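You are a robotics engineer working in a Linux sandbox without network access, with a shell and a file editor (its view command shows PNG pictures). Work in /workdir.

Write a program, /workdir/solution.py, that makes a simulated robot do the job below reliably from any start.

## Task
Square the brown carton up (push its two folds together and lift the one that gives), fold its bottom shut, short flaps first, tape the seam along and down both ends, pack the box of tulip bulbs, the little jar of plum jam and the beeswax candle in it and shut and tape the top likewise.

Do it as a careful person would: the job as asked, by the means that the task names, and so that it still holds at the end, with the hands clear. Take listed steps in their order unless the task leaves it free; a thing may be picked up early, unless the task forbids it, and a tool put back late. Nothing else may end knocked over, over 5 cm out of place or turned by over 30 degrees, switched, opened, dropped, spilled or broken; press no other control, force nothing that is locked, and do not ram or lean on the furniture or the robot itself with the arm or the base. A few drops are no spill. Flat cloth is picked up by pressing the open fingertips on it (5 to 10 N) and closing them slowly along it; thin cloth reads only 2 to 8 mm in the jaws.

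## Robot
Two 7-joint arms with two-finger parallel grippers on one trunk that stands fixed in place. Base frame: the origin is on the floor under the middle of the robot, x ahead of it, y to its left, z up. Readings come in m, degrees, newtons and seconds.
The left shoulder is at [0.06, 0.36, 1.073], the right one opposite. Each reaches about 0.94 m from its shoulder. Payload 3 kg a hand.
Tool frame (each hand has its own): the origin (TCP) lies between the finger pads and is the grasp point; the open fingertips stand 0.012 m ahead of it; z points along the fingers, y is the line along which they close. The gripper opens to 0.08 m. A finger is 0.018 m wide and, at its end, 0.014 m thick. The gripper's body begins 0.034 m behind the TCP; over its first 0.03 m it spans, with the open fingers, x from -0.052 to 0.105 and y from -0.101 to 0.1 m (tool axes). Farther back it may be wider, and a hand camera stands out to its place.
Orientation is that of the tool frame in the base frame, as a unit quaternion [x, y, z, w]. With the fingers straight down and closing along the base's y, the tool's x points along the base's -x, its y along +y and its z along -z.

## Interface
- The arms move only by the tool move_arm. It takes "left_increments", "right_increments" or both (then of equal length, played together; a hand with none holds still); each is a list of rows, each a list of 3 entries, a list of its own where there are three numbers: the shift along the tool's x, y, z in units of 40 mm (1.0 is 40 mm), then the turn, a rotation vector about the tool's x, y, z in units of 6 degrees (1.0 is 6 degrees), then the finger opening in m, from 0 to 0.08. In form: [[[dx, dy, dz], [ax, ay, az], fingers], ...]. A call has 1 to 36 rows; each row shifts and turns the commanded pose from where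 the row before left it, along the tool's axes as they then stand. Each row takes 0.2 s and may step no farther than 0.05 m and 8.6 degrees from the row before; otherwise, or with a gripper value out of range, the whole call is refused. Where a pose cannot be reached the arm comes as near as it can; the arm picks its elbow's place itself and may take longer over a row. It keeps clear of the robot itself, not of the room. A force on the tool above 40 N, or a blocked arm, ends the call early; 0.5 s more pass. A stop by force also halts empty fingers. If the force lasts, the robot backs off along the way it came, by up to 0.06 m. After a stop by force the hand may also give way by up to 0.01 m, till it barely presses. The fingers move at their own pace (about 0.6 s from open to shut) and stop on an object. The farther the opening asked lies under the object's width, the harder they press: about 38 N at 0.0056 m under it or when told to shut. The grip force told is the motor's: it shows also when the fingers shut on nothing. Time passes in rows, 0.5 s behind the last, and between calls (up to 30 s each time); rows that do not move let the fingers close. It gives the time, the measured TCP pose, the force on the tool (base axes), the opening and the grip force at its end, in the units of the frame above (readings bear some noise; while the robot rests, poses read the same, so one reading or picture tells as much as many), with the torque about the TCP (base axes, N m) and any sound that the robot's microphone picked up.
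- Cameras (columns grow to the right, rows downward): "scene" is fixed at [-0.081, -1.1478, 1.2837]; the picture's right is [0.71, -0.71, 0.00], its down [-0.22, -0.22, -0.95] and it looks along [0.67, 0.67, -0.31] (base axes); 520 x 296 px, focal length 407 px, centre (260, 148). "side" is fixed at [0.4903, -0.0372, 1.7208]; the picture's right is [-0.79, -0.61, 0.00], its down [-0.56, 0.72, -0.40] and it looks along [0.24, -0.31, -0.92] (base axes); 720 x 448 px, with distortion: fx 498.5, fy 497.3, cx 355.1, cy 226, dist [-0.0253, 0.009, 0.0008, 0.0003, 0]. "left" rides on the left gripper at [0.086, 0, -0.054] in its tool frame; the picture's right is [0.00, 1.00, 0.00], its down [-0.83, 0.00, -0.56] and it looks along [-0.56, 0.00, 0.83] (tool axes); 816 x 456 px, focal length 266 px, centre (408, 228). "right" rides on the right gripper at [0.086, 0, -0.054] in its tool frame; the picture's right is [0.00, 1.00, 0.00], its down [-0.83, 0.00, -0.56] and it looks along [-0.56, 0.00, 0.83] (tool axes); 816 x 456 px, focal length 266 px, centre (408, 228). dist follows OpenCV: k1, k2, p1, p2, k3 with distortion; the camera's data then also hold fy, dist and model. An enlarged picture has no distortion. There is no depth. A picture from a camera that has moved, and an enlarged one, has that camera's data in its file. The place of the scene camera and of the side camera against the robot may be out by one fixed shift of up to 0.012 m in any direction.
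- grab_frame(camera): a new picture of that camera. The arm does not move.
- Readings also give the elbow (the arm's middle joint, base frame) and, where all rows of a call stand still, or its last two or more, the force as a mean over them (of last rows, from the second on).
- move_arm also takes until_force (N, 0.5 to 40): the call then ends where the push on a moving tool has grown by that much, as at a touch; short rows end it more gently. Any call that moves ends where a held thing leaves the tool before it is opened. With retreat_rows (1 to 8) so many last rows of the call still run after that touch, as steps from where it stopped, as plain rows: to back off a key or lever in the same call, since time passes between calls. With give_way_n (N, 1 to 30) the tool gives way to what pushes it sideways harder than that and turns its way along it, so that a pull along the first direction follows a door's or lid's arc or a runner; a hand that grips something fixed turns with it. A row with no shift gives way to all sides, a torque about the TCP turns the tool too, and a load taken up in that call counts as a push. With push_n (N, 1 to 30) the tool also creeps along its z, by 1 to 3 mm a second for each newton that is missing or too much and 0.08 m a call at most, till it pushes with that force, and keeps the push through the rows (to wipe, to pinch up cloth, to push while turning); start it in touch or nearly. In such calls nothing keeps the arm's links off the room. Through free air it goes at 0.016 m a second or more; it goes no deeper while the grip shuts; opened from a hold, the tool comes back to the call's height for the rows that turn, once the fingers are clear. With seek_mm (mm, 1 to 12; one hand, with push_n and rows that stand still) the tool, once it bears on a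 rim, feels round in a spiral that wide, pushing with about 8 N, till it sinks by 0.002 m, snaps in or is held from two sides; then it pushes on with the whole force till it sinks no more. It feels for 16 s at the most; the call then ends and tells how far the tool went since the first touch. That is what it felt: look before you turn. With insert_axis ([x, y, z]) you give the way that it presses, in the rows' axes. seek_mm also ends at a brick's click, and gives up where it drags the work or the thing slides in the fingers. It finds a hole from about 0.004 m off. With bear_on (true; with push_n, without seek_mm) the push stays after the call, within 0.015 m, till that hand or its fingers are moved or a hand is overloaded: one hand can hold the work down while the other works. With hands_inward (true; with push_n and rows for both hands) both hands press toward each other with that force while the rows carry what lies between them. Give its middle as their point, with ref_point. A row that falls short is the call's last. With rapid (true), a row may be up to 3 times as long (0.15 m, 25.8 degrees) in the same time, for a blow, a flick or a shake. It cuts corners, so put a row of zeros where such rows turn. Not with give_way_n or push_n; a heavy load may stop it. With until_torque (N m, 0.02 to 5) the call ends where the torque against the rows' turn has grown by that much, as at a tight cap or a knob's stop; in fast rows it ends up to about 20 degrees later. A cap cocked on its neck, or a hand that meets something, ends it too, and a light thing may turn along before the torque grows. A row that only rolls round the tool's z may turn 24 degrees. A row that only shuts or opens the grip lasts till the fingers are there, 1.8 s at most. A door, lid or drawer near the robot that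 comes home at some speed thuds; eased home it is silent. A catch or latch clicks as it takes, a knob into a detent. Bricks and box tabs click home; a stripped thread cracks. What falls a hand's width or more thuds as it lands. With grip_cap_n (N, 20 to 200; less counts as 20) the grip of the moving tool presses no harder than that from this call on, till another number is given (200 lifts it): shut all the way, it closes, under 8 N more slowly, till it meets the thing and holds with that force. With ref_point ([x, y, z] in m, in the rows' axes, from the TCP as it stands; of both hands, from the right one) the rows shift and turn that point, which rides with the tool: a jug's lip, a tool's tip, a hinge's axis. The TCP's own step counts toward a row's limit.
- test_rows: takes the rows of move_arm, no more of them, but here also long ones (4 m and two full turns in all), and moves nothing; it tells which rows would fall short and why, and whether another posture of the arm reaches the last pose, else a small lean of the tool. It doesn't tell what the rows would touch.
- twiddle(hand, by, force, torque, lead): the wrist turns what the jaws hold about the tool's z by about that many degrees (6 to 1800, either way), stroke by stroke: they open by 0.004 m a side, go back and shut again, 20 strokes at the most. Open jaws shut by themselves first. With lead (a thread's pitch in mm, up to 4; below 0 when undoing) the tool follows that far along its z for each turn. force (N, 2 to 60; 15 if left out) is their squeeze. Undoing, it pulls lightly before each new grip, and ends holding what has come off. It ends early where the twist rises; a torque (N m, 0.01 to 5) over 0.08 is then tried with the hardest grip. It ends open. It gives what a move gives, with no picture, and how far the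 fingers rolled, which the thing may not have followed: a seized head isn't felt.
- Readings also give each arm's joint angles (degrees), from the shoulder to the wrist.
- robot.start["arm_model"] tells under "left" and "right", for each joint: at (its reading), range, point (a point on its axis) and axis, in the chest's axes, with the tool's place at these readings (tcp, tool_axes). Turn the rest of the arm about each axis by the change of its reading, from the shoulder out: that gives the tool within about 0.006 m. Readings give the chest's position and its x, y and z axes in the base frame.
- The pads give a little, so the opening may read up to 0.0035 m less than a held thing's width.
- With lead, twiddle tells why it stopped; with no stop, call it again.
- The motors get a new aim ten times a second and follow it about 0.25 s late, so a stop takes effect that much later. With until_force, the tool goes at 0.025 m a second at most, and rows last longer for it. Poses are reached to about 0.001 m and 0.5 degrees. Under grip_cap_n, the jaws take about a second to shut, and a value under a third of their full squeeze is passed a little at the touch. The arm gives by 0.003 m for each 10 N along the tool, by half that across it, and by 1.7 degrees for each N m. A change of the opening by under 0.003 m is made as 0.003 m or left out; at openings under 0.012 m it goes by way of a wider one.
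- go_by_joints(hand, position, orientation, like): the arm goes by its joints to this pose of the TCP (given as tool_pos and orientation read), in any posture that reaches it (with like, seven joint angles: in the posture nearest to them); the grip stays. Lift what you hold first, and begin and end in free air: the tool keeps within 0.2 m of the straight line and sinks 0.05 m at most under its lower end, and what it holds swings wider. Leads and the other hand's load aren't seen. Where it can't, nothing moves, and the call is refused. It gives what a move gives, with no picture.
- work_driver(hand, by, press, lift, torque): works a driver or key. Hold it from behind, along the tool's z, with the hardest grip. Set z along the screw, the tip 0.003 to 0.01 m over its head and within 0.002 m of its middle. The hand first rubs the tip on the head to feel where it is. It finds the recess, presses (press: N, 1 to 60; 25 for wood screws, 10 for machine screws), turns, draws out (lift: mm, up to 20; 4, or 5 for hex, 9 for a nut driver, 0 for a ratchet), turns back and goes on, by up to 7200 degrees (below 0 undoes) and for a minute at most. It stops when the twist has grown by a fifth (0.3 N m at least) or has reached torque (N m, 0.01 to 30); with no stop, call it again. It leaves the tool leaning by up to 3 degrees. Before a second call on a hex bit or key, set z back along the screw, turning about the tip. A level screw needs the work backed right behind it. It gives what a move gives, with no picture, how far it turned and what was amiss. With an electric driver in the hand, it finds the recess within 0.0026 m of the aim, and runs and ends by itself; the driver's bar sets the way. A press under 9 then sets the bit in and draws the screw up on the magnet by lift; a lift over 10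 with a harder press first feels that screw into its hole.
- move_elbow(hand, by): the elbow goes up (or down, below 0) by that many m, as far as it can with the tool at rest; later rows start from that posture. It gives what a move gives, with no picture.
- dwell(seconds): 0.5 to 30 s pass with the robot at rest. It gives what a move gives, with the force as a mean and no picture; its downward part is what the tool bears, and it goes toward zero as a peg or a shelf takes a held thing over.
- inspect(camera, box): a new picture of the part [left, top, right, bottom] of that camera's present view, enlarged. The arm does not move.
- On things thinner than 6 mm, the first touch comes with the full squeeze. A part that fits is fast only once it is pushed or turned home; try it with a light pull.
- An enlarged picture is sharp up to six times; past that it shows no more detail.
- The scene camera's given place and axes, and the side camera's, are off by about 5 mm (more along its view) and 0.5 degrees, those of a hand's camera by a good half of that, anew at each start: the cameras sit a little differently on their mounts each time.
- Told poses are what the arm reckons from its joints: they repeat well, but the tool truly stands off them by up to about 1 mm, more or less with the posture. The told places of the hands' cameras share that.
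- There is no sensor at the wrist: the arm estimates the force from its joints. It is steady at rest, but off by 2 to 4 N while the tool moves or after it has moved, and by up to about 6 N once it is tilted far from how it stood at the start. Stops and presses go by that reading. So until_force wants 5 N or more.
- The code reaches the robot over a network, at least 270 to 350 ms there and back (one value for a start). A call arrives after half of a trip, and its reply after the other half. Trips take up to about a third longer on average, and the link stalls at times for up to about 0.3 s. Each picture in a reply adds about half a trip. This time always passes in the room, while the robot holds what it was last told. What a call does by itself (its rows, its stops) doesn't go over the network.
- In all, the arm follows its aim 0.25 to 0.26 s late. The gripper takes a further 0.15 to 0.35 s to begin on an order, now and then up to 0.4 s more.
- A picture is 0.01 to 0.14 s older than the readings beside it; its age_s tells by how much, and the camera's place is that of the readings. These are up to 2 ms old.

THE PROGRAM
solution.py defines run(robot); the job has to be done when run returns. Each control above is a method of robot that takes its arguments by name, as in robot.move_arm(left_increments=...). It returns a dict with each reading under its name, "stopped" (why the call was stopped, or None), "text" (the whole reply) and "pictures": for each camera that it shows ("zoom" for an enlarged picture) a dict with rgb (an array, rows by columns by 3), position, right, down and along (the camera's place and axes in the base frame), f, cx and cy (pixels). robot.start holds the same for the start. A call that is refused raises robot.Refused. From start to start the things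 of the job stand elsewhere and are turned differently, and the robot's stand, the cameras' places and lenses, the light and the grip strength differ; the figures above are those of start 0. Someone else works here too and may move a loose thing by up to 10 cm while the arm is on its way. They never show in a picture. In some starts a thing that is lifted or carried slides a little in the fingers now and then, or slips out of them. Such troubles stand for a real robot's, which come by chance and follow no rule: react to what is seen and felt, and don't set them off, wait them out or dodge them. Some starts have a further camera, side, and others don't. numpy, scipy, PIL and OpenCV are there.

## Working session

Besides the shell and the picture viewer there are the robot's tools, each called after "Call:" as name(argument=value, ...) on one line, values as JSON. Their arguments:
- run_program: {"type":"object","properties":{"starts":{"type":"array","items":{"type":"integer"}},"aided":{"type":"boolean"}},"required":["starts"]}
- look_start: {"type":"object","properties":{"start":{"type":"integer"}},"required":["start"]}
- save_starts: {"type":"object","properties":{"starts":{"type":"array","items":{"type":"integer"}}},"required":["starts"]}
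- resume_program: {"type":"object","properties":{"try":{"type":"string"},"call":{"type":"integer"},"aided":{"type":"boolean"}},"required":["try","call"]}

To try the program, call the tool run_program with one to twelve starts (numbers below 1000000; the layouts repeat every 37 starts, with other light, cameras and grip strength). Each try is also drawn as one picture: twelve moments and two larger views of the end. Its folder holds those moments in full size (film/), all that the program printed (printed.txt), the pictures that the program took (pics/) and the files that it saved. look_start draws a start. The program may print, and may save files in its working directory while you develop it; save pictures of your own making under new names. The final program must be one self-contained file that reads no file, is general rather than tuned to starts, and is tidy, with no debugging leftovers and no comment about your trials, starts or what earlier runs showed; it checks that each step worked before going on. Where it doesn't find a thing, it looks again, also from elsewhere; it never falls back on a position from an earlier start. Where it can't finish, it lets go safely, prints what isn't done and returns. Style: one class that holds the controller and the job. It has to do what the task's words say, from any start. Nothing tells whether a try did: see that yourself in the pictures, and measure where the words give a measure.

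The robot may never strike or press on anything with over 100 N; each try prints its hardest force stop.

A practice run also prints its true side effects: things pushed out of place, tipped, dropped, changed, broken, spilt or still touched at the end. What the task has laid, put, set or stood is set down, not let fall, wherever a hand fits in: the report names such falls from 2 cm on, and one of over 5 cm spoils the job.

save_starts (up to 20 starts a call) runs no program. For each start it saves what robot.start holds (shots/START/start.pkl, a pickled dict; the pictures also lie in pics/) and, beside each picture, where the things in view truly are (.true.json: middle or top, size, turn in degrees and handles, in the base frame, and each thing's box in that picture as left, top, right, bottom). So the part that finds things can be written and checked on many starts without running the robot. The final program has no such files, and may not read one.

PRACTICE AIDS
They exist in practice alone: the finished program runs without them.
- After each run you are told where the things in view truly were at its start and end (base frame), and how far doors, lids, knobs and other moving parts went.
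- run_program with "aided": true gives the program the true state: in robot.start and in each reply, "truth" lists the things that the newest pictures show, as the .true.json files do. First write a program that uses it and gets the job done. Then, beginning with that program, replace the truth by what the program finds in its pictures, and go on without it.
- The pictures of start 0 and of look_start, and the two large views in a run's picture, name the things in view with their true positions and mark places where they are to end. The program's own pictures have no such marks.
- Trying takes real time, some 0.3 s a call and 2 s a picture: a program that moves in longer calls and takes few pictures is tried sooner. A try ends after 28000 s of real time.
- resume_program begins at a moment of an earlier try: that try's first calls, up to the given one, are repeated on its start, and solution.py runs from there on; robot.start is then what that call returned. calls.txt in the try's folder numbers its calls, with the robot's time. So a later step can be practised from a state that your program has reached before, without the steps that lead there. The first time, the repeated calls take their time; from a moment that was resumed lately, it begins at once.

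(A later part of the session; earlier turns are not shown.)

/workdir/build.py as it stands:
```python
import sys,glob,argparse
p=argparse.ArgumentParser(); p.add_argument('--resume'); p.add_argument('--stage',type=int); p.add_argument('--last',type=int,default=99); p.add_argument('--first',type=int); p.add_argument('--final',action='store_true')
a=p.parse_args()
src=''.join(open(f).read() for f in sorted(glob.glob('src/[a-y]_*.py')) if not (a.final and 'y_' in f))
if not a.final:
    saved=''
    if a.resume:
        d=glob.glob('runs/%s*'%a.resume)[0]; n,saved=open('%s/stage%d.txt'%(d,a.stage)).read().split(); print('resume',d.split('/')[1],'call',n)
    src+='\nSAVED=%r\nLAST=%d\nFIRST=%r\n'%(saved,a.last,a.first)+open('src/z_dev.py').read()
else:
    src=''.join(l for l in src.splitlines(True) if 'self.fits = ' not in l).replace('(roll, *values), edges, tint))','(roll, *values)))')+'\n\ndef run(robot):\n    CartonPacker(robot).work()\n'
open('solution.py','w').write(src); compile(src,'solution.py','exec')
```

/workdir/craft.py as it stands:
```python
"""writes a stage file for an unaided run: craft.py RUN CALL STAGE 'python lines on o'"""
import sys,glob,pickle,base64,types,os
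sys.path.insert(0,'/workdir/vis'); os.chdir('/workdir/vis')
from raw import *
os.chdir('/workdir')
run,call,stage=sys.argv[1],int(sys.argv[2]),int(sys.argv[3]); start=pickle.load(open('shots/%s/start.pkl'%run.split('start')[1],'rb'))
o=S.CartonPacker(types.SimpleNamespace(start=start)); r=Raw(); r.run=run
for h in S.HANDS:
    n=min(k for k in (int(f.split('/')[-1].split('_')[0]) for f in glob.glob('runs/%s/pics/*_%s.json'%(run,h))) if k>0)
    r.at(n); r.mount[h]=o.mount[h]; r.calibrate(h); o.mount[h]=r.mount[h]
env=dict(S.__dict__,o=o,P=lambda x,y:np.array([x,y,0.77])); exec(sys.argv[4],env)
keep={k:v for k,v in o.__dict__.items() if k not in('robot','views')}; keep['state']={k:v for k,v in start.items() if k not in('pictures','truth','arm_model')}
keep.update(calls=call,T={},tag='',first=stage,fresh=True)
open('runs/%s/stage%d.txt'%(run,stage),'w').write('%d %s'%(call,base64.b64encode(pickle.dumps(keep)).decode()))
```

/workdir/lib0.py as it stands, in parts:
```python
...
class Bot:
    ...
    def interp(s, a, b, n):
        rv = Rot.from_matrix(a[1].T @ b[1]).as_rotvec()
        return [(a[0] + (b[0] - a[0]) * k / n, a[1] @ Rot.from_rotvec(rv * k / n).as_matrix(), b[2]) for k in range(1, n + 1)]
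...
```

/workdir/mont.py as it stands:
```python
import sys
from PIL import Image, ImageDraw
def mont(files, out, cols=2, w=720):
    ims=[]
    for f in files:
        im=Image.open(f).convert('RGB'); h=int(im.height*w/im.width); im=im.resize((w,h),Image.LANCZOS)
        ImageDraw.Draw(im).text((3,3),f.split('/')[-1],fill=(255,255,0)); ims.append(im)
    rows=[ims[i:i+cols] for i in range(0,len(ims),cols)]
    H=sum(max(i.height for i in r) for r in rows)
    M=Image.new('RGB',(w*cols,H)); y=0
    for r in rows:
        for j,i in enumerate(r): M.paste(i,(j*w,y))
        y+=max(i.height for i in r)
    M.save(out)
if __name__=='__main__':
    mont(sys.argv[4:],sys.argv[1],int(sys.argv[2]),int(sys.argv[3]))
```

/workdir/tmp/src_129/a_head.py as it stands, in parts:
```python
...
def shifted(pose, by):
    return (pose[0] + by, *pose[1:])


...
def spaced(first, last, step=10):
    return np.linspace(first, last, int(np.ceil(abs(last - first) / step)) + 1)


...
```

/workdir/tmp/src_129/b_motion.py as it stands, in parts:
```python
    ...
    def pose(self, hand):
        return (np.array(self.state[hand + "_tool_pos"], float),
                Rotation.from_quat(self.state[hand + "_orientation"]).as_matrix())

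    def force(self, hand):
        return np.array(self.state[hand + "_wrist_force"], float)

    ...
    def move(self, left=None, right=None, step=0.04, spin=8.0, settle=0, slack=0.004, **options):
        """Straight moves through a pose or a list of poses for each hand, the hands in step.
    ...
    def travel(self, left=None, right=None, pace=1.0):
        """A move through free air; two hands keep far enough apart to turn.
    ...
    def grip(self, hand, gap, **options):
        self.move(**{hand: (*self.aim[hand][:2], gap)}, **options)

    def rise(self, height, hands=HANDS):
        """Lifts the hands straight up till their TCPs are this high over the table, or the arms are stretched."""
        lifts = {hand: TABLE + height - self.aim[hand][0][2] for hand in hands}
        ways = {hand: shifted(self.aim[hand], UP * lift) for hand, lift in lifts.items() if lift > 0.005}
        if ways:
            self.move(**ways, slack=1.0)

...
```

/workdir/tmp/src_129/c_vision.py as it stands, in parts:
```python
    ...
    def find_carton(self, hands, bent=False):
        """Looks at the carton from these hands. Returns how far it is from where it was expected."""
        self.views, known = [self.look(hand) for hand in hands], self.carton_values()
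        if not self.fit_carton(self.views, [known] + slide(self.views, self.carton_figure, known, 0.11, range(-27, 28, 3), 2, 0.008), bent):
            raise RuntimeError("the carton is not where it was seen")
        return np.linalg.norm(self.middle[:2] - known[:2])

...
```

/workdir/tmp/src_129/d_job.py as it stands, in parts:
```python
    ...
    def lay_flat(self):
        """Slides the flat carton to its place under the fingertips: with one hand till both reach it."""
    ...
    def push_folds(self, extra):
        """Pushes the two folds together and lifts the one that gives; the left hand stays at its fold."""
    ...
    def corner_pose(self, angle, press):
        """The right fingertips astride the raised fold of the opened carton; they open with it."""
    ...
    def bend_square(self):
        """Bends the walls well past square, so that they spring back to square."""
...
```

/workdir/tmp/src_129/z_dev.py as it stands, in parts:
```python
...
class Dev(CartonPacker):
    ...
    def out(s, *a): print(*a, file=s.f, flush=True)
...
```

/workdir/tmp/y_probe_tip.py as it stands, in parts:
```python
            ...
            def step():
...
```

Call:
resume_program(try="122_start149", call=68, aided=true)

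```text
start 149: the program ran to its end; ended at 195 s after 3 calls; force stops 1, the hardest at 40 N; side effects: pc carton right is still touched; pc carton back is still touched; pc carton left is still touched; picture: runs/132_start149/film.png
truly, at the start (base frame, m): brown carton middle [0.708, -0.217, 0.772], turned -102.0 degrees; box of tulip bulbs middle [0.594, -0.022, 0.791], turned 125.0 degrees; brown carton inside top [0.667, -0.208, 0.843], turned -102.0 degrees; little jar of plum jam middle [0.716, -0.522, 0.804], turned -94.0 degrees; beeswax candle middle [0.737, -0.052, 0.797], turned -83.0 degrees; brown carton back bottom flap middle [0.597, -0.336, 0.781], turned to 0.0 degrees (shut 90.0, open 0.0); brown carton right bottom flap middle [0.595, -0.367, 0.774], turned to -0.0 degrees (shut 90.0, open 0.0); brown carton right wall middle [0.673, -0.383, 0.774], turned to 2.0 degrees (shut 90.0, open 0.0); brown carton back wall middle [0.679, -0.353, 0.781], turned to 178.0 degrees (shut 90.0, open 0.0); brown carton front bottom flap middle [0.626, -0.199, 0.772], turned to 0.0 degrees (shut 90.0, open 0.0); brown carton left bottom flap middle [0.636, -0.171, 0.778], turned to 0.0 degrees (shut 90.0, open 0.0); light swift arm middle [0.602, -0.475, 0.679], turned -90.0 degrees
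truly, at the end (base frame, m): brown carton middle [0.676, -0.109, 0.772], turned -90.0 degrees; box of tulip bulbs middle [0.599, -0.529, 0.791], turned 0.0 degrees; brown carton inside top [0.634, -0.109, 0.844], turned -90.0 degrees; little jar of plum jam middle [0.716, -0.522, 0.804], turned -94.0 degrees; beeswax candle middle [0.8, -0.555, 0.797], turned -69.0 degrees; brown carton left wall middle [0.676, -0.032, 0.84], turned to 68.8 degrees (shut 90.0, open 0.0); brown carton right wall middle [0.676, -0.236, 0.839], turned to 68.8 degrees (shut 90.0, open 0.0); brown carton back wall middle [0.676, -0.159, 0.907], turned to 111.2 degrees (shut 90.0, open 0.0); brown carton left top flap middle [0.756, -0.032, 0.84], turned to 0.0 degrees (shut 90.0, open 0.0); brown carton left bottom flap middle [0.596, -0.033, 0.84], turned to 0.0 degrees (shut 90.0, open 0.0); brown carton right bottom flap middle [0.596, -0.236, 0.839], turned to 0.0 degrees (shut 90.0, open 0.0); brown carton right top flap middle [0.756, -0.236, 0.839], turned to 0.0 degrees (shut 90.0, open 0.0); brown carton back bottom flap middle [0.592, -0.159, 0.907], turned to 0.0 degrees (shut 90.0, open 0.0); brown carton back top flap middle [0.76, -0.159, 0.907], turned to 0.0 degrees (shut 90.0, open 0.0); brown carton front top flap middle [0.76, -0.109, 0.772], turned to 0.0 degrees (shut 90.0, open 0.0); brown carton front bottom flap middle [0.592, -0.109, 0.772], turned to 0.0 degrees (shut 90.0, open 0.0)
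truly, parts that move: brown carton back bottom flap turns from 90 (shut) to 0 (open) degrees: 0 at the start, 0 to 0 on the way, 0 at the end; brown carton right bottom flap turns from 90 (shut) to 0 (open) degrees: -0 at the start, -0 to -0 on the way, 0 at the end; brown carton right wall turns from 90 (shut) to 0 (open) degrees: 2 at the start, 2 to 86.3 on the way, 68.8 at the end; brown carton back wall turns from 90 (shut) to 0 (open) degrees: 178 at the start, 93.7 to 178 on the way, 111.2 at the end; brown carton front bottom flap turns from 90 (shut) to 0 (open) degrees: 0 at the start, 0 to 0 on the way, 0 at the end; brown carton left bottom flap turns from 90 (shut) to 0 (open) degrees: 0 at the start, 0 to 0 on the way, 0 at the end; brown carton left wall turns from 90 (shut) to 0 (open) degrees: 2 at the start, 2 to 86.3 on the way, 68.8 at the end; brown carton back top flap turns from 90 (shut) to 0 (open) degrees: 0 at the start, 0 to 0 on the way, 0 at the end
[('carton', [0.676, -0.109, 0.772], None, -90.0, 0), ('carton left wall', [0.676, -0.034, 0.839], 68.1, None, None), ('carton right wall', [0.676, -0.237, 0.838], 68.1, None, None), ('carton back wall', [0.676, -0.161, 0.905], 111.9, None, None)]
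[('carton', [0.676, -0.109, 0.772], None, -90.0, 0), ('carton left wall', [0.676, -0.032, 0.84], 68.8, None, None), ('carton right wall', [0.676, -0.236, 0.839], 68.8, None, None), ('carton back wall', [0.676, -0.159, 0.907], 111.3, None, None)]
[('carton', [0.676, -0.109, 0.772], None, -90.0, 0), ('carton left wall', [0.676, -0.032, 0.84], 68.8, None, None), ('carton right wall', [0.676, -0.236, 0.839], 68.8, None, None), ('carton back wall', [0.676, -0.159, 0.907], 111.2, None, None)]
t: 193.1
left_tool_pos: [0.677, 0.0058, 0.7862]
left_orientation: [0.683, 0.683, -0.184, 0.184]
left_wrist_force: [-1.0, 1.6, -2.4]
left_torque: [-0.08, -0.18, 0.16]
left_finger_gap: 0.0
left_gripper_force: 31.7
left_joint angles: [10.0, 49.9, 19.6, 95.1, 28.6, 28.1, -93.0]
left_elbow: [0.3431, 0.2822, 1.2172]
right_tool_pos: [0.6759, -0.258, 0.9065]
right_orientation: [0.001, 0.904, 0.428, 0.003]
right_wrist_force: [0.1, -1.6, -0.1]
right_torque: [-0.01, 0.0, -0.09]
right_finger_gap: 0.0337
right_gripper_force: 0.2
right_joint angles: [-5.4, 29.4, 3.6, 108.0, 58.4, 62.2, -40.4]
right_elbow: [0.2861, -0.3759, 1.3079]
right joints allow a turn about the tool's z of: [160.0, -170.0]
chest position: [-0.0003, -0.0001, 1.0729]
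chest axes: [[1.0, 0.0, 0.0], [0.0, 1.0, 0.0], [0.0, 0.0, 1.0]]
stops so far: 1, the hardest at 40 N
stopped in row 6 (right hand): the force on the tool passed its limit at 40 N (the readings are from after the stop); the commanded pose is now the measured one
```

```bash
cd /workdir && python3 mont.py tmp/v.png 3 520 runs/131_start163/pics/*_right.png runs/131_start163/pics/*_scene.png runs/131_start163/pics/*_left.png runs/132_start149/pics/*_right.png runs/132_start149/pics/*_scene.png runs/132_start149/pics/*_left.png; ls runs/131_start163/pics; ls runs/129_start163/pics | tr '\n' ' ' | cut -c1-1500; cat runs/129_start163/pics/*_right.json | head -0
```

```text
126_right.json
126_right.png
127_scene.json
127_scene.png
128_left.json
128_left.png
000_left.json 000_left.png 000_right.json 000_right.png 000_scene.json 000_scene.png 000_side.json 000_side.png 002_left.json 002_left.png 003_right.json 003_right.png 004_left.json 004_left.png 005_right.json 005_right.png 010_right.json 010_right.png 013_right.json 013_right.png 024_left.json 024_left.png 025_right.json 025_right.png 029_right.json 029_right.png 032_right.json 032_right.png 044_right.json 044_right.png 047_right.json 047_right.png 049_right.json 049_right.png 059_left.json 059_left.png 060_right.json 060_right.png 064_right.json 064_right.png 066_right.json 066_right.png 076_left.json 076_left.png 077_right.json 077_right.png 081_right.json 081_right.png 083_right.json 083_right.png 094_right.json 094_right.png 096_right.json 096_right.png 103_right.json 103_right.png 105_left.json 105_left.png 106_right.json 106_right.png 116_right.json 116_right.png 129_left.json 129_left.png 130_right.json 130_right.png 134_left.json 134_left.png 135_right.json 135_right.png 143_right.json 143_right.png 161_left.json 161_left.png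 162_right.json 162_right.png 175_left.json 175_left.png 176_right.json 176_right.png 178_left.json 178_left.png 179_right.json 179_right.png 186_left.json 186_left.png 187_right.json 187_right.png 190_right.json 190_right.png 198_left.json 198_left.png 199_right.json 199_right.png 202_left.json 202_left.png 203_right.json 203_right.png 217_left.json 217_left.png 218_right.json 218_right.png 220_left.json 220_left.png 221_right.json 221_right.png
```

View /workdir/tmp/v.png

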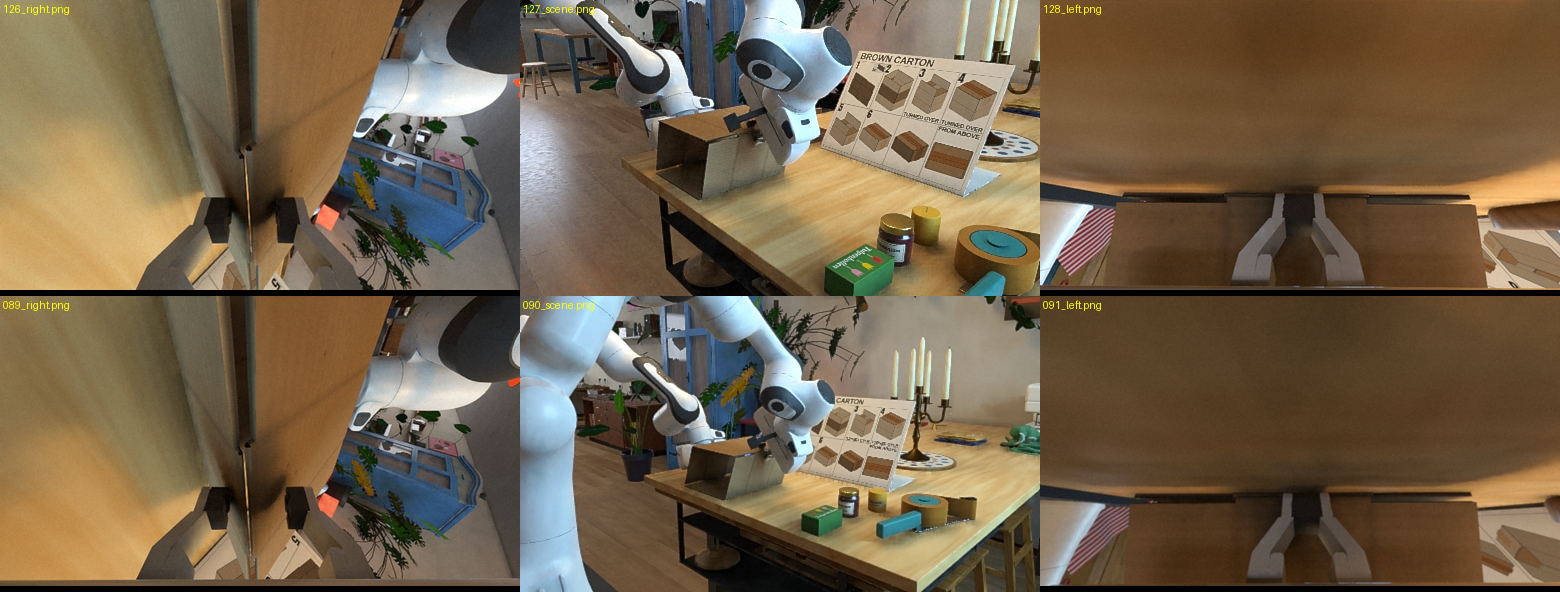

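Call:
resume_program(try="129_start163", call=99, aided=true)

```text
start 163: the program ran to its end; ended at 358 s after 3 calls; force stops 0; side effects: pc carton right is still touched; pc carton back is still touched; pc carton left is still touched; picture: runs/133_start163/film.png
truly, at the start (base frame, m): brown carton middle [0.69, -0.28, 0.772], turned -90.0 degrees; box of tulip bulbs middle [0.629, -0.051, 0.791], turned 131.0 degrees; brown carton inside top [0.648, -0.28, 0.843], turned -90.0 degrees; little jar of plum jam middle [0.69, -0.595, 0.804], turned -90.0 degrees; beeswax candle middle [0.73, -0.1, 0.797], turned -90.0 degrees; brown carton back bottom flap middle [0.607, -0.42, 0.781], turned to 0.0 degrees (shut 90.0, open 0.0); brown carton right bottom flap middle [0.611, -0.45, 0.774], turned to -0.0 degrees (shut 90.0, open 0.0); brown carton left bottom flap middle [0.611, -0.25, 0.778], turned to 0.0 degrees (shut 90.0, open 0.0); brown carton left wall middle [0.69, -0.25, 0.778], turned to 2.0 degrees (shut 90.0, open 0.0); brown carton back wall middle [0.69, -0.42, 0.781], turned to 178.0 degrees (shut 90.0, open 0.0); brown carton right wall middle [0.69, -0.45, 0.774], turned to 2.0 degrees (shut 90.0, open 0.0); brown carton front bottom flap middle [0.607, -0.28, 0.772], turned to 0.0 degrees (shut 90.0, open 0.0); brown carton left top flap middle [0.77, -0.25, 0.778], turned to 0.0 degrees (shut 90.0, open 0.0); brown carton front top flap middle [0.774, -0.28, 0.772], turned to 0.0 degrees (shut 90.0, open 0.0)
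truly, at the end (base frame, m): brown carton middle [0.674, -0.112, 0.775], turned -89.0 degrees; box of tulip bulbs middle [0.591, -0.604, 0.791], turned 180.0 degrees; brown carton inside top [0.632, -0.111, 0.847], turned -89.0 degrees; little jar of plum jam middle [0.69, -0.595, 0.804], turned -90.0 degrees; beeswax candle middle [0.779, -0.594, 0.797], turned -162.0 degrees; brown carton right wall middle [0.678, -0.252, 0.838], turned to 54.5 degrees (shut 90.0, open 0.0); brown carton left wall middle [0.673, -0.049, 0.833], turned to 54.5 degrees (shut 90.0, open 0.0); brown carton back wall middle [0.676, -0.189, 0.896], turned to 125.5 degrees (shut 90.0, open 0.0); brown carton right bottom flap middle [0.598, -0.254, 0.838], turned to -0.0 degrees (shut 90.0, open 0.0); brown carton right top flap middle [0.757, -0.25, 0.838], turned to -0.0 degrees (shut 90.0, open 0.0); brown carton left top flap middle [0.752, -0.048, 0.833], turned to 0.0 degrees (shut 90.0, open 0.0); brown carton left bottom flap middle [0.593, -0.051, 0.833], turned to 0.0 degrees (shut 90.0, open 0.0); brown carton back bottom flap middle [0.592, -0.192, 0.896], turned to 0.0 degrees (shut 90.0, open 0.0); brown carton back top flap middle [0.76, -0.187, 0.896], turned to 0.0 degrees (shut 90.0, open 0.0); brown carton front top flap middle [0.758, -0.11, 0.775], turned to 0.0 degrees (shut 90.0, open 0.0); brown carton front bottom flap middle [0.59, -0.114, 0.775], turned to 0.0 degrees (shut 90.0, open 0.0)
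truly, parts that move: brown carton back bottom flap turns from 90 (shut) to 0 (open) degrees: 0 at the start, 0 to 0 on the way, 0 at the end; brown carton right bottom flap turns from 90 (shut) to 0 (open) degrees: -0 at the start, -0 to -0 on the way, -0 at the end; brown carton left bottom flap turns from 90 (shut) to 0 (open) degrees: 0 at the start, 0 to 0 on the way, 0 at the end; brown carton left wall turns from 90 (shut) to 0 (open) degrees: 2 at the start, 2 to 86.2 on the way, 54.5 at the end; brown carton back wall turns from 90 (shut) to 0 (open) degrees: 178 at the start, 93.8 to 178 on the way, 125.5 at the end; brown carton right wall turns from 90 (shut) to 0 (open) degrees: 2 at the start, 2 to 86.2 on the way, 54.5 at the end; brown carton front bottom flap turns from 90 (shut) to 0 (open) degrees: 0 at the start, 0 to 0 on the way, 0 at the end; brown carton left top flap turns from 90 (shut) to 0 (open) degrees: 0 at the start, 0 to 0 on the way, 0 at the end
[('carton', [0.674, -0.112, 0.775], None, -89.0, 2), ('carton right wall', [0.677, -0.252, 0.838], 54.5, None, None), ('carton left wall', [0.673, -0.049, 0.833], 54.5, None, None), ('carton back wall', [0.676, -0.189, 0.896], 125.5, None, None)]
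[('carton', [0.674, -0.112, 0.775], None, -89.0, 2), ('carton right wall', [0.678, -0.252, 0.838], 54.5, None, None), ('carton left wall', [0.673, -0.049, 0.833], 54.5, None, None), ('carton back wall', [0.676, -0.189, 0.896], 125.5, None, None)]
[('carton', [0.674, -0.112, 0.775], None, -89.0, 2), ('carton right wall', [0.678, -0.252, 0.838], 54.5, None, None), ('carton left wall', [0.673, -0.049, 0.833], 54.5, None, None), ('carton back wall', [0.676, -0.189, 0.896], 125.5, None, None)]
t: 355.7
left_tool_pos: [0.6724, 0.0005, 0.7866]
left_orientation: [0.673, 0.693, -0.182, 0.186]
left_wrist_force: [0.2, 6.3, 1.2]
left_torque: [-0.39, 0.11, 0.08]
left_finger_gap: 0.0
left_gripper_force: 16.6
left_joint angles: [4.7, 51.2, 26.1, 96.8, 19.1, 24.7, -85.3]
left_elbow: [0.3492, 0.2999, 1.213]
right_tool_pos: [0.6782, -0.2835, 0.8961]
right_orientation: [-0.009, 0.889, 0.458, -0.002]
right_wrist_force: [4.1, -6.6, 5.3]
right_torque: [-0.31, 0.48, 0.75]
right_finger_gap: 0.0267
right_gripper_force: 12.9
right_joint angles: [-8.6, 32.8, 3.2, 105.0, 58.8, 67.5, -43.8]
right_elbow: [0.2982, -0.392, 1.294]
right joints allow a turn about the tool's z of: [160.0, -170.0]
chest position: [0.0, -0.0001, 1.073]
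chest axes: [[1.0, 0.0, 0.0001], [0.0, 1.0, 0.0], [-0.0001, 0.0, 1.0]]
```

Call:
resume_program(try="122_start149", call=67, aided=true)

```text
start 149: the program ran to its end; ended at 193 s after 3 calls; force stops 0; side effects: pc carton right is still touched; pc carton back is still touched; pc carton left is still touched; picture: runs/134_start149/film.png
truly, at the start (base frame, m): brown carton middle [0.708, -0.217, 0.772], turned -102.0 degrees; box of tulip bulbs middle [0.594, -0.022, 0.791], turned 125.0 degrees; brown carton inside top [0.667, -0.208, 0.843], turned -102.0 degrees; little jar of plum jam middle [0.716, -0.522, 0.804], turned -94.0 degrees; beeswax candle middle [0.737, -0.052, 0.797], turned -83.0 degrees; brown carton back bottom flap middle [0.597, -0.336, 0.781], turned to 0.0 degrees (shut 90.0, open 0.0); brown carton right bottom flap middle [0.595, -0.367, 0.774], turned to -0.0 degrees (shut 90.0, open 0.0); brown carton right wall middle [0.673, -0.383, 0.774], turned to 2.0 degrees (shut 90.0, open 0.0); brown carton back wall middle [0.679, -0.353, 0.781], turned to 178.0 degrees (shut 90.0, open 0.0); brown carton front bottom flap middle [0.626, -0.199, 0.772], turned to 0.0 degrees (shut 90.0, open 0.0); brown carton left bottom flap middle [0.636, -0.171, 0.778], turned to 0.0 degrees (shut 90.0, open 0.0); light swift arm middle [0.602, -0.475, 0.679], turned -90.0 degrees
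truly, at the end (base frame, m): brown carton middle [0.676, -0.109, 0.774], turned -90.0 degrees; box of tulip bulbs middle [0.599, -0.529, 0.791], turned 0.0 degrees; brown carton inside top [0.634, -0.107, 0.846], turned -90.0 degrees; little jar of plum jam middle [0.716, -0.522, 0.804], turned -94.0 degrees; beeswax candle middle [0.8, -0.555, 0.797], turned -69.0 degrees; brown carton right wall middle [0.676, -0.248, 0.837], turned to 56.2 degrees (shut 90.0, open 0.0); brown carton left wall middle [0.676, -0.045, 0.834], turned to 56.2 degrees (shut 90.0, open 0.0); brown carton back wall middle [0.676, -0.183, 0.897], turned to 123.8 degrees (shut 90.0, open 0.0); brown carton right bottom flap middle [0.596, -0.248, 0.837], turned to -0.0 degrees (shut 90.0, open 0.0); brown carton left top flap middle [0.756, -0.045, 0.834], turned to 0.0 degrees (shut 90.0, open 0.0); brown carton right top flap middle [0.756, -0.248, 0.837], turned to -0.0 degrees (shut 90.0, open 0.0); brown carton left bottom flap middle [0.596, -0.045, 0.834], turned to 0.0 degrees (shut 90.0, open 0.0); brown carton back bottom flap middle [0.592, -0.183, 0.897], turned to 0.0 degrees (shut 90.0, open 0.0); brown carton back top flap middle [0.76, -0.183, 0.897], turned to 0.0 degrees (shut 90.0, open 0.0); brown carton front top flap middle [0.76, -0.109, 0.774], turned to 0.0 degrees (shut 90.0, open 0.0); brown carton front bottom flap middle [0.592, -0.109, 0.774], turned to 0.0 degrees (shut 90.0, open 0.0)
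truly, parts that move: brown carton back bottom flap turns from 90 (shut) to 0 (open) degrees: 0 at the start, 0 to 0 on the way, 0 at the end; brown carton right bottom flap turns from 90 (shut) to 0 (open) degrees: -0 at the start, -0 to -0 on the way, -0 at the end; brown carton right wall turns from 90 (shut) to 0 (open) degrees: 2 at the start, 2 to 86.3 on the way, 56.2 at the end; brown carton back wall turns from 90 (shut) to 0 (open) degrees: 178 at the start, 93.7 to 178 on the way, 123.8 at the end; brown carton front bottom flap turns from 90 (shut) to 0 (open) degrees: 0 at the start, 0 to 0 on the way, 0 at the end; brown carton left bottom flap turns from 90 (shut) to 0 (open) degrees: 0 at the start, 0 to 0 on the way, 0 at the end; brown carton left wall turns from 90 (shut) to 0 (open) degrees: 2 at the start, 2 to 86.3 on the way, 56.2 at the end; brown carton back top flap turns from 90 (shut) to 0 (open) degrees: 0 at the start, 0 to 0 on the way, 0 at the end
[('carton', [0.676, -0.109, 0.774], None, -90.0, 2), ('carton right wall', [0.676, -0.248, 0.837], 56.2, None, None), ('carton left wall', [0.676, -0.045, 0.834], 56.2, None, None), ('carton back wall', [0.676, -0.183, 0.897], 123.8, None, None)]
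[('carton', [0.676, -0.109, 0.774], None, -90.0, 2), ('carton right wall', [0.676, -0.248, 0.837], 56.2, None, None), ('carton left wall', [0.676, -0.045, 0.834], 56.2, None, None), ('carton back wall', [0.676, -0.183, 0.897], 123.8, None, None)]
[('carton', [0.676, -0.109, 0.774], None, -90.0, 2), ('carton right wall', [0.676, -0.248, 0.837], 56.2, None, None), ('carton left wall', [0.676, -0.045, 0.834], 56.2, None, None), ('carton back wall', [0.676, -0.183, 0.897], 123.8, None, None)]
t: 191.2
left_tool_pos: [0.6766, 0.0045, 0.7867]
left_orientation: [0.683, 0.683, -0.184, 0.184]
left_wrist_force: [-1.6, 4.9, 0.8]
left_torque: [-0.12, -0.15, 0.15]
left_finger_gap: 0.0
left_gripper_force: 31.7
left_joint angles: [10.1, 49.8, 19.6, 95.1, 28.6, 28.0, -92.9]
left_elbow: [0.3421, 0.2822, 1.2172]
right_tool_pos: [0.6753, -0.28, 0.897]
right_orientation: [0.002, 0.889, 0.459, 0.003]
right_wrist_force: [0.2, -4.8, 0.6]
right_torque: [0.12, -0.04, -0.08]
right_finger_gap: 0.0248
right_gripper_force: 15.8
right_joint angles: [-8.5, 31.7, 3.4, 106.7, 60.1, 66.1, -43.7]
right_elbow: [0.2941, -0.3899, 1.2979]
right joints allow a turn about the tool's z of: [160.0, -170.0]
chest position: [-0.0004, -0.0001, 1.0729]
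chest axes: [[1.0, 0.0, 0.0001], [0.0, 1.0, 0.0], [-0.0001, 0.0, 1.0]]
```

Call:
save_starts(starts=[149,163,169])

```text
shots/149: start.pkl, pics/000_scene.true.json, pics/000_right.true.json, pics/000_left.true.json, pics/000_side.true.json
shots/163: start.pkl, pics/000_scene.true.json, pics/000_right.true.json, pics/000_left.true.json, pics/000_side.true.json
shots/169: start.pkl, pics/000_scene.true.json, pics/000_right.true.json, pics/000_left.true.json, pics/000_side.true.json
```

```bash
cd /workdir && sed -i "s/first=stage,fresh=True)/first=stage,fresh=not os.environ.get('NOFRESH'))/" craft.py && 
NOFRESH=1 python3 craft.py 129_start163 91 0 'o.middle=P(0.675,-0.186); o.yaw=-89.3; o.wall=34' && NOFRESH=1 python3 craft.py 122_start149 59 0 'o.middle=P(0.676,-0.182); o.yaw=-90; o.wall=34' && cat > src/y_probe.py <<'EOF'

    def steps(self):
        def probe():
            self.aim = {h: (*self.pose(h), 0.0) for h in HANDS}
            self.bend_square()
        return [("probe", probe)]

    def attempt(self, name, step):
        try: step()
        except RuntimeError as e: print(e)
        return True
EOF
python3 build.py --resume 129_start163 --stage 0
```

```text
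resume 129_start163 call 91
```

Call:
resume_program(try="129_start163", call=91, aided=true)

```text
start 163: the program ran to its end; ended at 387 s after 21 calls; force stops 0; side effects: none; picture: runs/136_start163/film.png
truly, at the start (base frame, m): brown carton middle [0.69, -0.28, 0.772], turned -90.0 degrees; box of tulip bulbs middle [0.629, -0.051, 0.791], turned 131.0 degrees; brown carton inside top [0.648, -0.28, 0.843], turned -90.0 degrees; little jar of plum jam middle [0.69, -0.595, 0.804], turned -90.0 degrees; beeswax candle middle [0.73, -0.1, 0.797], turned -90.0 degrees; brown carton back bottom flap middle [0.607, -0.42, 0.781], turned to 0.0 degrees (shut 90.0, open 0.0); brown carton right bottom flap middle [0.611, -0.45, 0.774], turned to -0.0 degrees (shut 90.0, open 0.0); brown carton left bottom flap middle [0.611, -0.25, 0.778], turned to 0.0 degrees (shut 90.0, open 0.0); brown carton left wall middle [0.69, -0.25, 0.778], turned to 2.0 degrees (shut 90.0, open 0.0); brown carton back wall middle [0.69, -0.42, 0.781], turned to 178.0 degrees (shut 90.0, open 0.0); brown carton right wall middle [0.69, -0.45, 0.774], turned to 2.0 degrees (shut 90.0, open 0.0); brown carton front bottom flap middle [0.607, -0.28, 0.772], turned to 0.0 degrees (shut 90.0, open 0.0); brown carton left top flap middle [0.77, -0.25, 0.778], turned to 0.0 degrees (shut 90.0, open 0.0); brown carton front top flap middle [0.774, -0.28, 0.772], turned to 0.0 degrees (shut 90.0, open 0.0)
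truly, at the end (base frame, m): brown carton middle [0.674, -0.122, 0.772], turned -88.0 degrees; box of tulip bulbs middle [0.591, -0.604, 0.791], turned 180.0 degrees; brown carton inside top [0.632, -0.123, 0.843], turned -88.0 degrees; little jar of plum jam middle [0.69, -0.595, 0.804], turned -90.0 degrees; beeswax candle middle [0.779, -0.594, 0.797], turned -162.0 degrees; brown carton right bottom flap middle [0.597, -0.226, 0.843], turned to -0.0 degrees (shut 90.0, open 0.0); brown carton right wall middle [0.677, -0.224, 0.844], turned to 89.6 degrees (shut 90.0, open 0.0); brown carton back bottom flap middle [0.59, -0.125, 0.915], turned to 0.0 degrees (shut 90.0, open 0.0); brown carton back wall middle [0.674, -0.123, 0.915], turned to 90.4 degrees (shut 90.0, open 0.0); brown carton right top flap middle [0.756, -0.222, 0.843], turned to -0.0 degrees (shut 90.0, open 0.0); light swift arm middle [0.602, -0.525, 0.679], turned -90.0 degrees; brown carton left bottom flap middle [0.591, -0.022, 0.844], turned to 0.0 degrees (shut 90.0, open 0.0); teal tape gun middle [0.731, -0.725, 0.799], turned 0.0 degrees
truly, parts that move: brown carton back bottom flap turns from 90 (shut) to 0 (open) degrees: 0 at the start, 0 to 0 on the way, 0 at the end; brown carton right bottom flap turns from 90 (shut) to 0 (open) degrees: -0 at the start, -0 to -0 on the way, -0 at the end; brown carton left bottom flap turns from 90 (shut) to 0 (open) degrees: 0 at the start, 0 to 0 on the way, 0 at the end; brown carton left wall turns from 90 (shut) to 0 (open) degrees: 2 at the start, 2 to 135 on the way, 89.6 at the end; brown carton back wall turns from 90 (shut) to 0 (open) degrees: 178 at the start, 45 to 178 on the way, 90.4 at the end; brown carton right wall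 turns from 90 (shut) to 0 (open) degrees: 2 at the start, 2 to 135 on the way, 89.6 at the end; brown carton front bottom flap turns from 90 (shut) to 0 (open) degrees: 0 at the start, 0 to 0 on the way, 0 at the end; brown carton left top flap turns from 90 (shut) to 0 (open) degrees: 0 at the start, 0 to 0 on the way, 0 at the end
```

```bash
cd /workdir && grep -v '   err' $(ls -d runs/* | tail -1)/log.txt | cut -c1-200
```

```text
=== stage 0 probe call 91 real 0
#92 t343 travel>swing |R p(678 -373 986) F(4 -1 5) g21.0 >> (673 -116 772) y-89.0 t0 w32 b[0 -0 0 0]
#93 t-1 bend_square>find_carton
SEE carton True best0 q0.39 L2552 (674 -187) -88.7 w33 [] ERR(0.1 -0.8) 0.2 w0.2 [] cpu0.4
#94 t347 probe>bend_square |R p(678 -353 859) F(4 -1 5) g26.0 >> (673 -116 772) y-89.0 t0 w32 b[0 -0 0 0]
#95 t349 probe>bend_square |R p(677 -334 854) F(5 -3 4) g26.0 >> (673 -116 772) y-89.0 t0 w32 b[0 -0 0 0]
#96 t350 bend_square>grip |R p(677 -334 854) F(5 -3 4) g14.7 >> (673 -116 772) y-89.0 t0 w32 b[0 -0 0 0]
#97 t351 probe>bend_square |R p(678 -329 852) F(4 -7 5) g14.8 >> (673 -110 772) y-89.0 t0 w32 b[0 -0 0 0]
#98 t354 probe>bend_square |R p(676 -309 876) F(3 -2 3) g18.9 >> (673 -112 772) y-89.0 t0 w44 b[0 -0 0 0]
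#99 t356 probe>bend_square |R p(677 -284 896) F(6 -6 4) g25.8 >> (673 -112 775) y-89.0 t2 w55 b[0 -0 0 0]
#100 t358 probe>bend_square |R p(676 -251 909) F(4 -4 7) g29.0 >> (673 -114 772) y-89.0 t0 w74 b[0 -0 0 0]
#101 t361 probe>bend_square |L p(671 40 786) F(-0 1 -1) g0.0 |R p(674 -173 914) F(3 0 15) g27.2 >> (674 -109 772) y-89.0 t0 w106 b[0 -0 0 0]
#102 t365 probe>bend_square |L p(670 80 1034) F(1 3 -2) g0.0 >> (674 -109 772) y-89.0 t0 w107 b[0 -0 0 0]
#103 t367 probe>bend_square |R p(672 -138 896) F(2 -2 3) g23.0 STOP row 7 (right hand): the held thing left the tool; the commanded pose is now the >> (672 -117 772) y-88.0 t0 w127 b[0 -0 0 0]
#104 t369 probe>bend_square |R p(673 -138 893) F(2 1 4) g23.2 >> (674 -120 772) y-88.0 t0 w128 b[0 -0 0 0]
#105 t370 probe>bend_square |R p(673 -130 887) F(3 -0 3) g23.2 >> (674 -120 772) y-88.0 t0 w133 b[0 -0 0 0]
#106 t372 probe>bend_square |R p(674 -125 883) F(0 -6 9) g22.7 >> (675 -119 772) y-88.0 t0 w135 b[0 -0 0 0]
#107 t374 probe>bend_square |R p(676 -120 883) F(-2 -7 18) g23.1 >> (676 -115 772) y-88.0 t0 w135 b[0 -0 0 0]
#108 t378 probe>bend_square |R p(677 -282 918) F(4 -1 3) g22.7 >> (674 -122 772) y-88.0 t0 w90 b[0 -0 0 0]
#109 t379 probe>bend_square |R p(678 -342 1026) F(4 -1 2) g22.7 >> (674 -122 772) y-88.0 t0 w90 b[0 -0 0 0]
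#110 t-1 bend_square>find_carton
#111 t-1 bend_square>find_carton
SEE carton True best0 q0.38 L5134 (675 -193) -88.8 w89 [] ERR(-1.4 -0.9) -0.7 w-0.1 [] cpu0.6
=== end 111
#112 t387 travel>swing |L p(450 300 1100) F(3 -0 -1) g79.8 |R p(530 -481 1099) F(2 -0 2) g79.9 >> (674 -122 772) y-88.0 t0 w90 b[0 -0 ? 0]
```

```bash
cd /workdir && NOFRESH=1 python3 craft.py 129_start163 99 1 'o.middle=P(0.674,-0.187); o.yaw=-88.7; o.wall=33.2' && NOFRESH=1 python3 craft.py 122_start149 67 1 'o.middle=P(0.676,-0.182); o.yaw=-90; o.wall=33.5' && cat > src/y_probe.py <<'EOF'

    def steps(self):
        def probe():
            first, last = spaced(self.wall, 75, 15)[-2:]
            gap = self.corner_pose(last, 0.0)[2] + EXTRA
            way = [(*self.corner_pose(angle, np.interp(angle, [35, 45, 60, 75], [0.007, 0.004, 0.003, 0.006]))[:2], gap) for angle in spaced(first, last, 5)]
            self.aim = {"left": (*self.pose("left"), 0.0), "right": way[0]}
            self.move(right=way[1:], step=0.01, spin=3)
            angles, backing = spaced(78, 108, 5), self.aim["left"]
            self.move([shifted(backing, -self.a * 0.0013 * (angle - 76)) for angle in angles],
                      [shifted(self.corner_pose(angle, 0.006), -UP * 0.002) for angle in angles], step=0.01, spin=3)
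            raise SystemExit
        return [("probe", probe)] * 2

    def attempt(self, name, step):
        try: step()
        except RuntimeError as e: print(e)
        except SystemExit: pass
        self.travel = lambda *a: None
        return True
EXTRA = 0.0
EOF
python3 build.py --resume 129_start163 --stage 1
```

```text
resume 129_start163 call 99
```

Call:
resume_program(try="129_start163", call=99, aided=true)

```text
start 163: the program ran to its end; ended at 362 s after 2 calls; force stops 0; side effects: pc carton right is still touched; pc carton back is still touched; picture: runs/137_start163/film.png
truly, at the start (base frame, m): brown carton middle [0.69, -0.28, 0.772], turned -90.0 degrees; box of tulip bulbs middle [0.629, -0.051, 0.791], turned 131.0 degrees; brown carton inside top [0.648, -0.28, 0.843], turned -90.0 degrees; little jar of plum jam middle [0.69, -0.595, 0.804], turned -90.0 degrees; beeswax candle middle [0.73, -0.1, 0.797], turned -90.0 degrees; brown carton back bottom flap middle [0.607, -0.42, 0.781], turned to 0.0 degrees (shut 90.0, open 0.0); brown carton right bottom flap middle [0.611, -0.45, 0.774], turned to -0.0 degrees (shut 90.0, open 0.0); brown carton left bottom flap middle [0.611, -0.25, 0.778], turned to 0.0 degrees (shut 90.0, open 0.0); brown carton left wall middle [0.69, -0.25, 0.778], turned to 2.0 degrees (shut 90.0, open 0.0); brown carton back wall middle [0.69, -0.42, 0.781], turned to 178.0 degrees (shut 90.0, open 0.0); brown carton right wall middle [0.69, -0.45, 0.774], turned to 2.0 degrees (shut 90.0, open 0.0); brown carton front bottom flap middle [0.607, -0.28, 0.772], turned to 0.0 degrees (shut 90.0, open 0.0); brown carton left top flap middle [0.77, -0.25, 0.778], turned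 to 0.0 degrees (shut 90.0, open 0.0); brown carton front top flap middle [0.774, -0.28, 0.772], turned to 0.0 degrees (shut 90.0, open 0.0)
truly, at the end (base frame, m): brown carton middle [0.675, -0.109, 0.772], turned -89.0 degrees; box of tulip bulbs middle [0.591, -0.604, 0.791], turned 180.0 degrees; brown carton inside top [0.633, -0.11, 0.843], turned -89.0 degrees; little jar of plum jam middle [0.69, -0.595, 0.804], turned -90.0 degrees; beeswax candle middle [0.779, -0.594, 0.797], turned -162.0 degrees; brown carton left wall middle [0.673, 0.013, 0.84], turned to 106.9 degrees (shut 90.0, open 0.0); brown carton right wall middle [0.677, -0.191, 0.841], turned to 106.9 degrees (shut 90.0, open 0.0); brown carton left bottom flap middle [0.593, 0.011, 0.84], turned to 0.0 degrees (shut 90.0, open 0.0); brown carton left top flap middle [0.752, 0.014, 0.84], turned to 0.0 degrees (shut 90.0, open 0.0); brown carton back wall middle [0.674, -0.069, 0.909], turned to 73.1 degrees (shut 90.0, open 0.0); brown carton right bottom flap middle [0.597, -0.192, 0.841], turned to -0.0 degrees (shut 90.0, open 0.0); brown carton right top flap middle [0.757, -0.189, 0.841], turned to -0.0 degrees (shut 90.0, open 0.0); brown carton back bottom flap middle [0.59, -0.07, 0.909], turned to 0.0 degrees (shut 90.0, open 0.0); brown carton back top flap middle [0.758, -0.067, 0.909], turned to 0.0 degrees (shut 90.0, open 0.0); brown carton front bottom flap middle [0.591, -0.111, 0.772], turned to 0.0 degrees (shut 90.0, open 0.0); brown carton front top flap middle [0.759, -0.108, 0.772], turned to 0.0 degrees (shut 90.0, open 0.0)
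truly, parts that move: brown carton back bottom flap turns from 90 (shut) to 0 (open) degrees: 0 at the start, 0 to 0 on the way, 0 at the end; brown carton right bottom flap turns from 90 (shut) to 0 (open) degrees: -0 at the start, -0 to -0 on the way, -0 at the end; brown carton left bottom flap turns from 90 (shut) to 0 (open) degrees: 0 at the start, 0 to 0 on the way, 0 at the end; brown carton left wall turns from 90 (shut) to 0 (open) degrees: 2 at the start, 2 to 106.9 on the way, 106.9 at the end; brown carton back wall turns from 90 (shut) to 0 (open) degrees: 178 at the start, 73.1 to 178 on the way, 73.1 at the end; brown carton right wall turns from 90 (shut) to 0 (open) degrees: 2 at the start, 2 to 106.9 on the way, 106.9 at the end; brown carton front bottom flap turns from 90 (shut) to 0 (open) degrees: 0 at the start, 0 to 0 on the way, 0 at the end; brown carton left top flap turns from 90 (shut) to 0 (open) degrees: 0 at the start, 0 to 0 on the way, 0 at the end
```

```bash
cd /workdir && grep -v '   err' $(ls -d runs/* | tail -1)/log.txt | cut -c1-200
```

```text
=== stage 1 probe call 99 real 0
#100 t358 attempt>probe |R p(677 -251 909) F(6 -4 6) g29.3 >> (674 -114 772) y-89.0 t0 w74 b[0 -0 0 0]
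#101 t362 attempt>probe |L p(670 40 785) F(0 0 -0) g0.0 |R p(677 -172 914) F(2 2 18) g27.9 >> (675 -109 772) y-89.0 t0 w107 b[0 -0 0 0]
=== end 101
```

```bash
cd /workdir && cat > src/y_probe.py <<'EOF'

    def square_up(self):
        self.lay_flat()
        self.push_folds(0.0)
        self.rise(0.2, ["right"])
        self.travel(right=[shifted(self.corner_pose(60, -0.10), UP * 0.04)] + [self.corner_pose(x, 0) for x in (45, 90, 135)])
        for k in range(24):
            variant = "ABC"[k % 3]
            self.find_carton(["right"], bent=True)
            rec = []
            def note():
                t = self.now.get("brown carton", {}); w = self.now.get("brown carton left wall") or self.now.get("brown carton right wall") or {}
                rec.append("g%.1f w%.0f t%s F%.0f" % (1000 * self.gap("right"), w.get("now", -1), t.get("tilt"), np.linalg.norm(self.force("right") - zero)))
            try:
                self.move(right=(*self.corner_pose(self.wall, -0.02)[:2], 0.026), step=0.025)
                self.move(right=(*self.corner_pose(self.wall, 0.0)[:2], 0.026), step=0.008)
                self.grip("right", self.corner_pose(self.wall, 0.0)[2])
                zero = self.force("right")
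                self.move(right=self.corner_pose(self.wall, 0.008), step=0.004)
                stages = spaced(self.wall, 75, 15)
                for first, last in zip(stages, stages[1:]):
                    gap = self.corner_pose(last, 0.0)[2]
                    presses = [0.007, 0.004, 0.003, 0.006]
                    if variant == "B":
                        gap = np.interp(last, [30, 47, 75], [0.013, 0.018, 0.029])
                    if variant == "C":
                        gap = np.interp(last, [30, 47, 75], [0.013, 0.018, 0.029])
                        presses = [0.005, 0.003, 0.003, 0.006]
                    self.move(right=[(*self.corner_pose(angle, np.interp(angle, [35, 45, 60, 75], presses))[:2], gap)
                                     for angle in spaced(first, last, 5)[1:]], step=0.01, spin=3)
                    note()
                self.move(right=(*self.corner_pose(80, 0.006)[:2], gap), step=0.01, spin=3)
                note()
            except RuntimeError as e:
                rec.append("STOP " + str(e)[:60])
            self.out("CYCLE", variant, "w0 %.0f" % self.wall, " | ".join(rec))
            try:
                self.move(right=[(*self.corner_pose(x, -0.004 - 0.0003 * (75 - x))[:2], 0.03) for x in (70, 60, 50, 40)], step=0.015, spin=4)
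            except RuntimeError as e:
                self.out("BACKSTOP", str(e)[:60])
            self.move(right=shifted(self.corner_pose(60, -0.10), UP * 0.04))
EOF
python3 build.py --last 3
```

```text
(no output)
```

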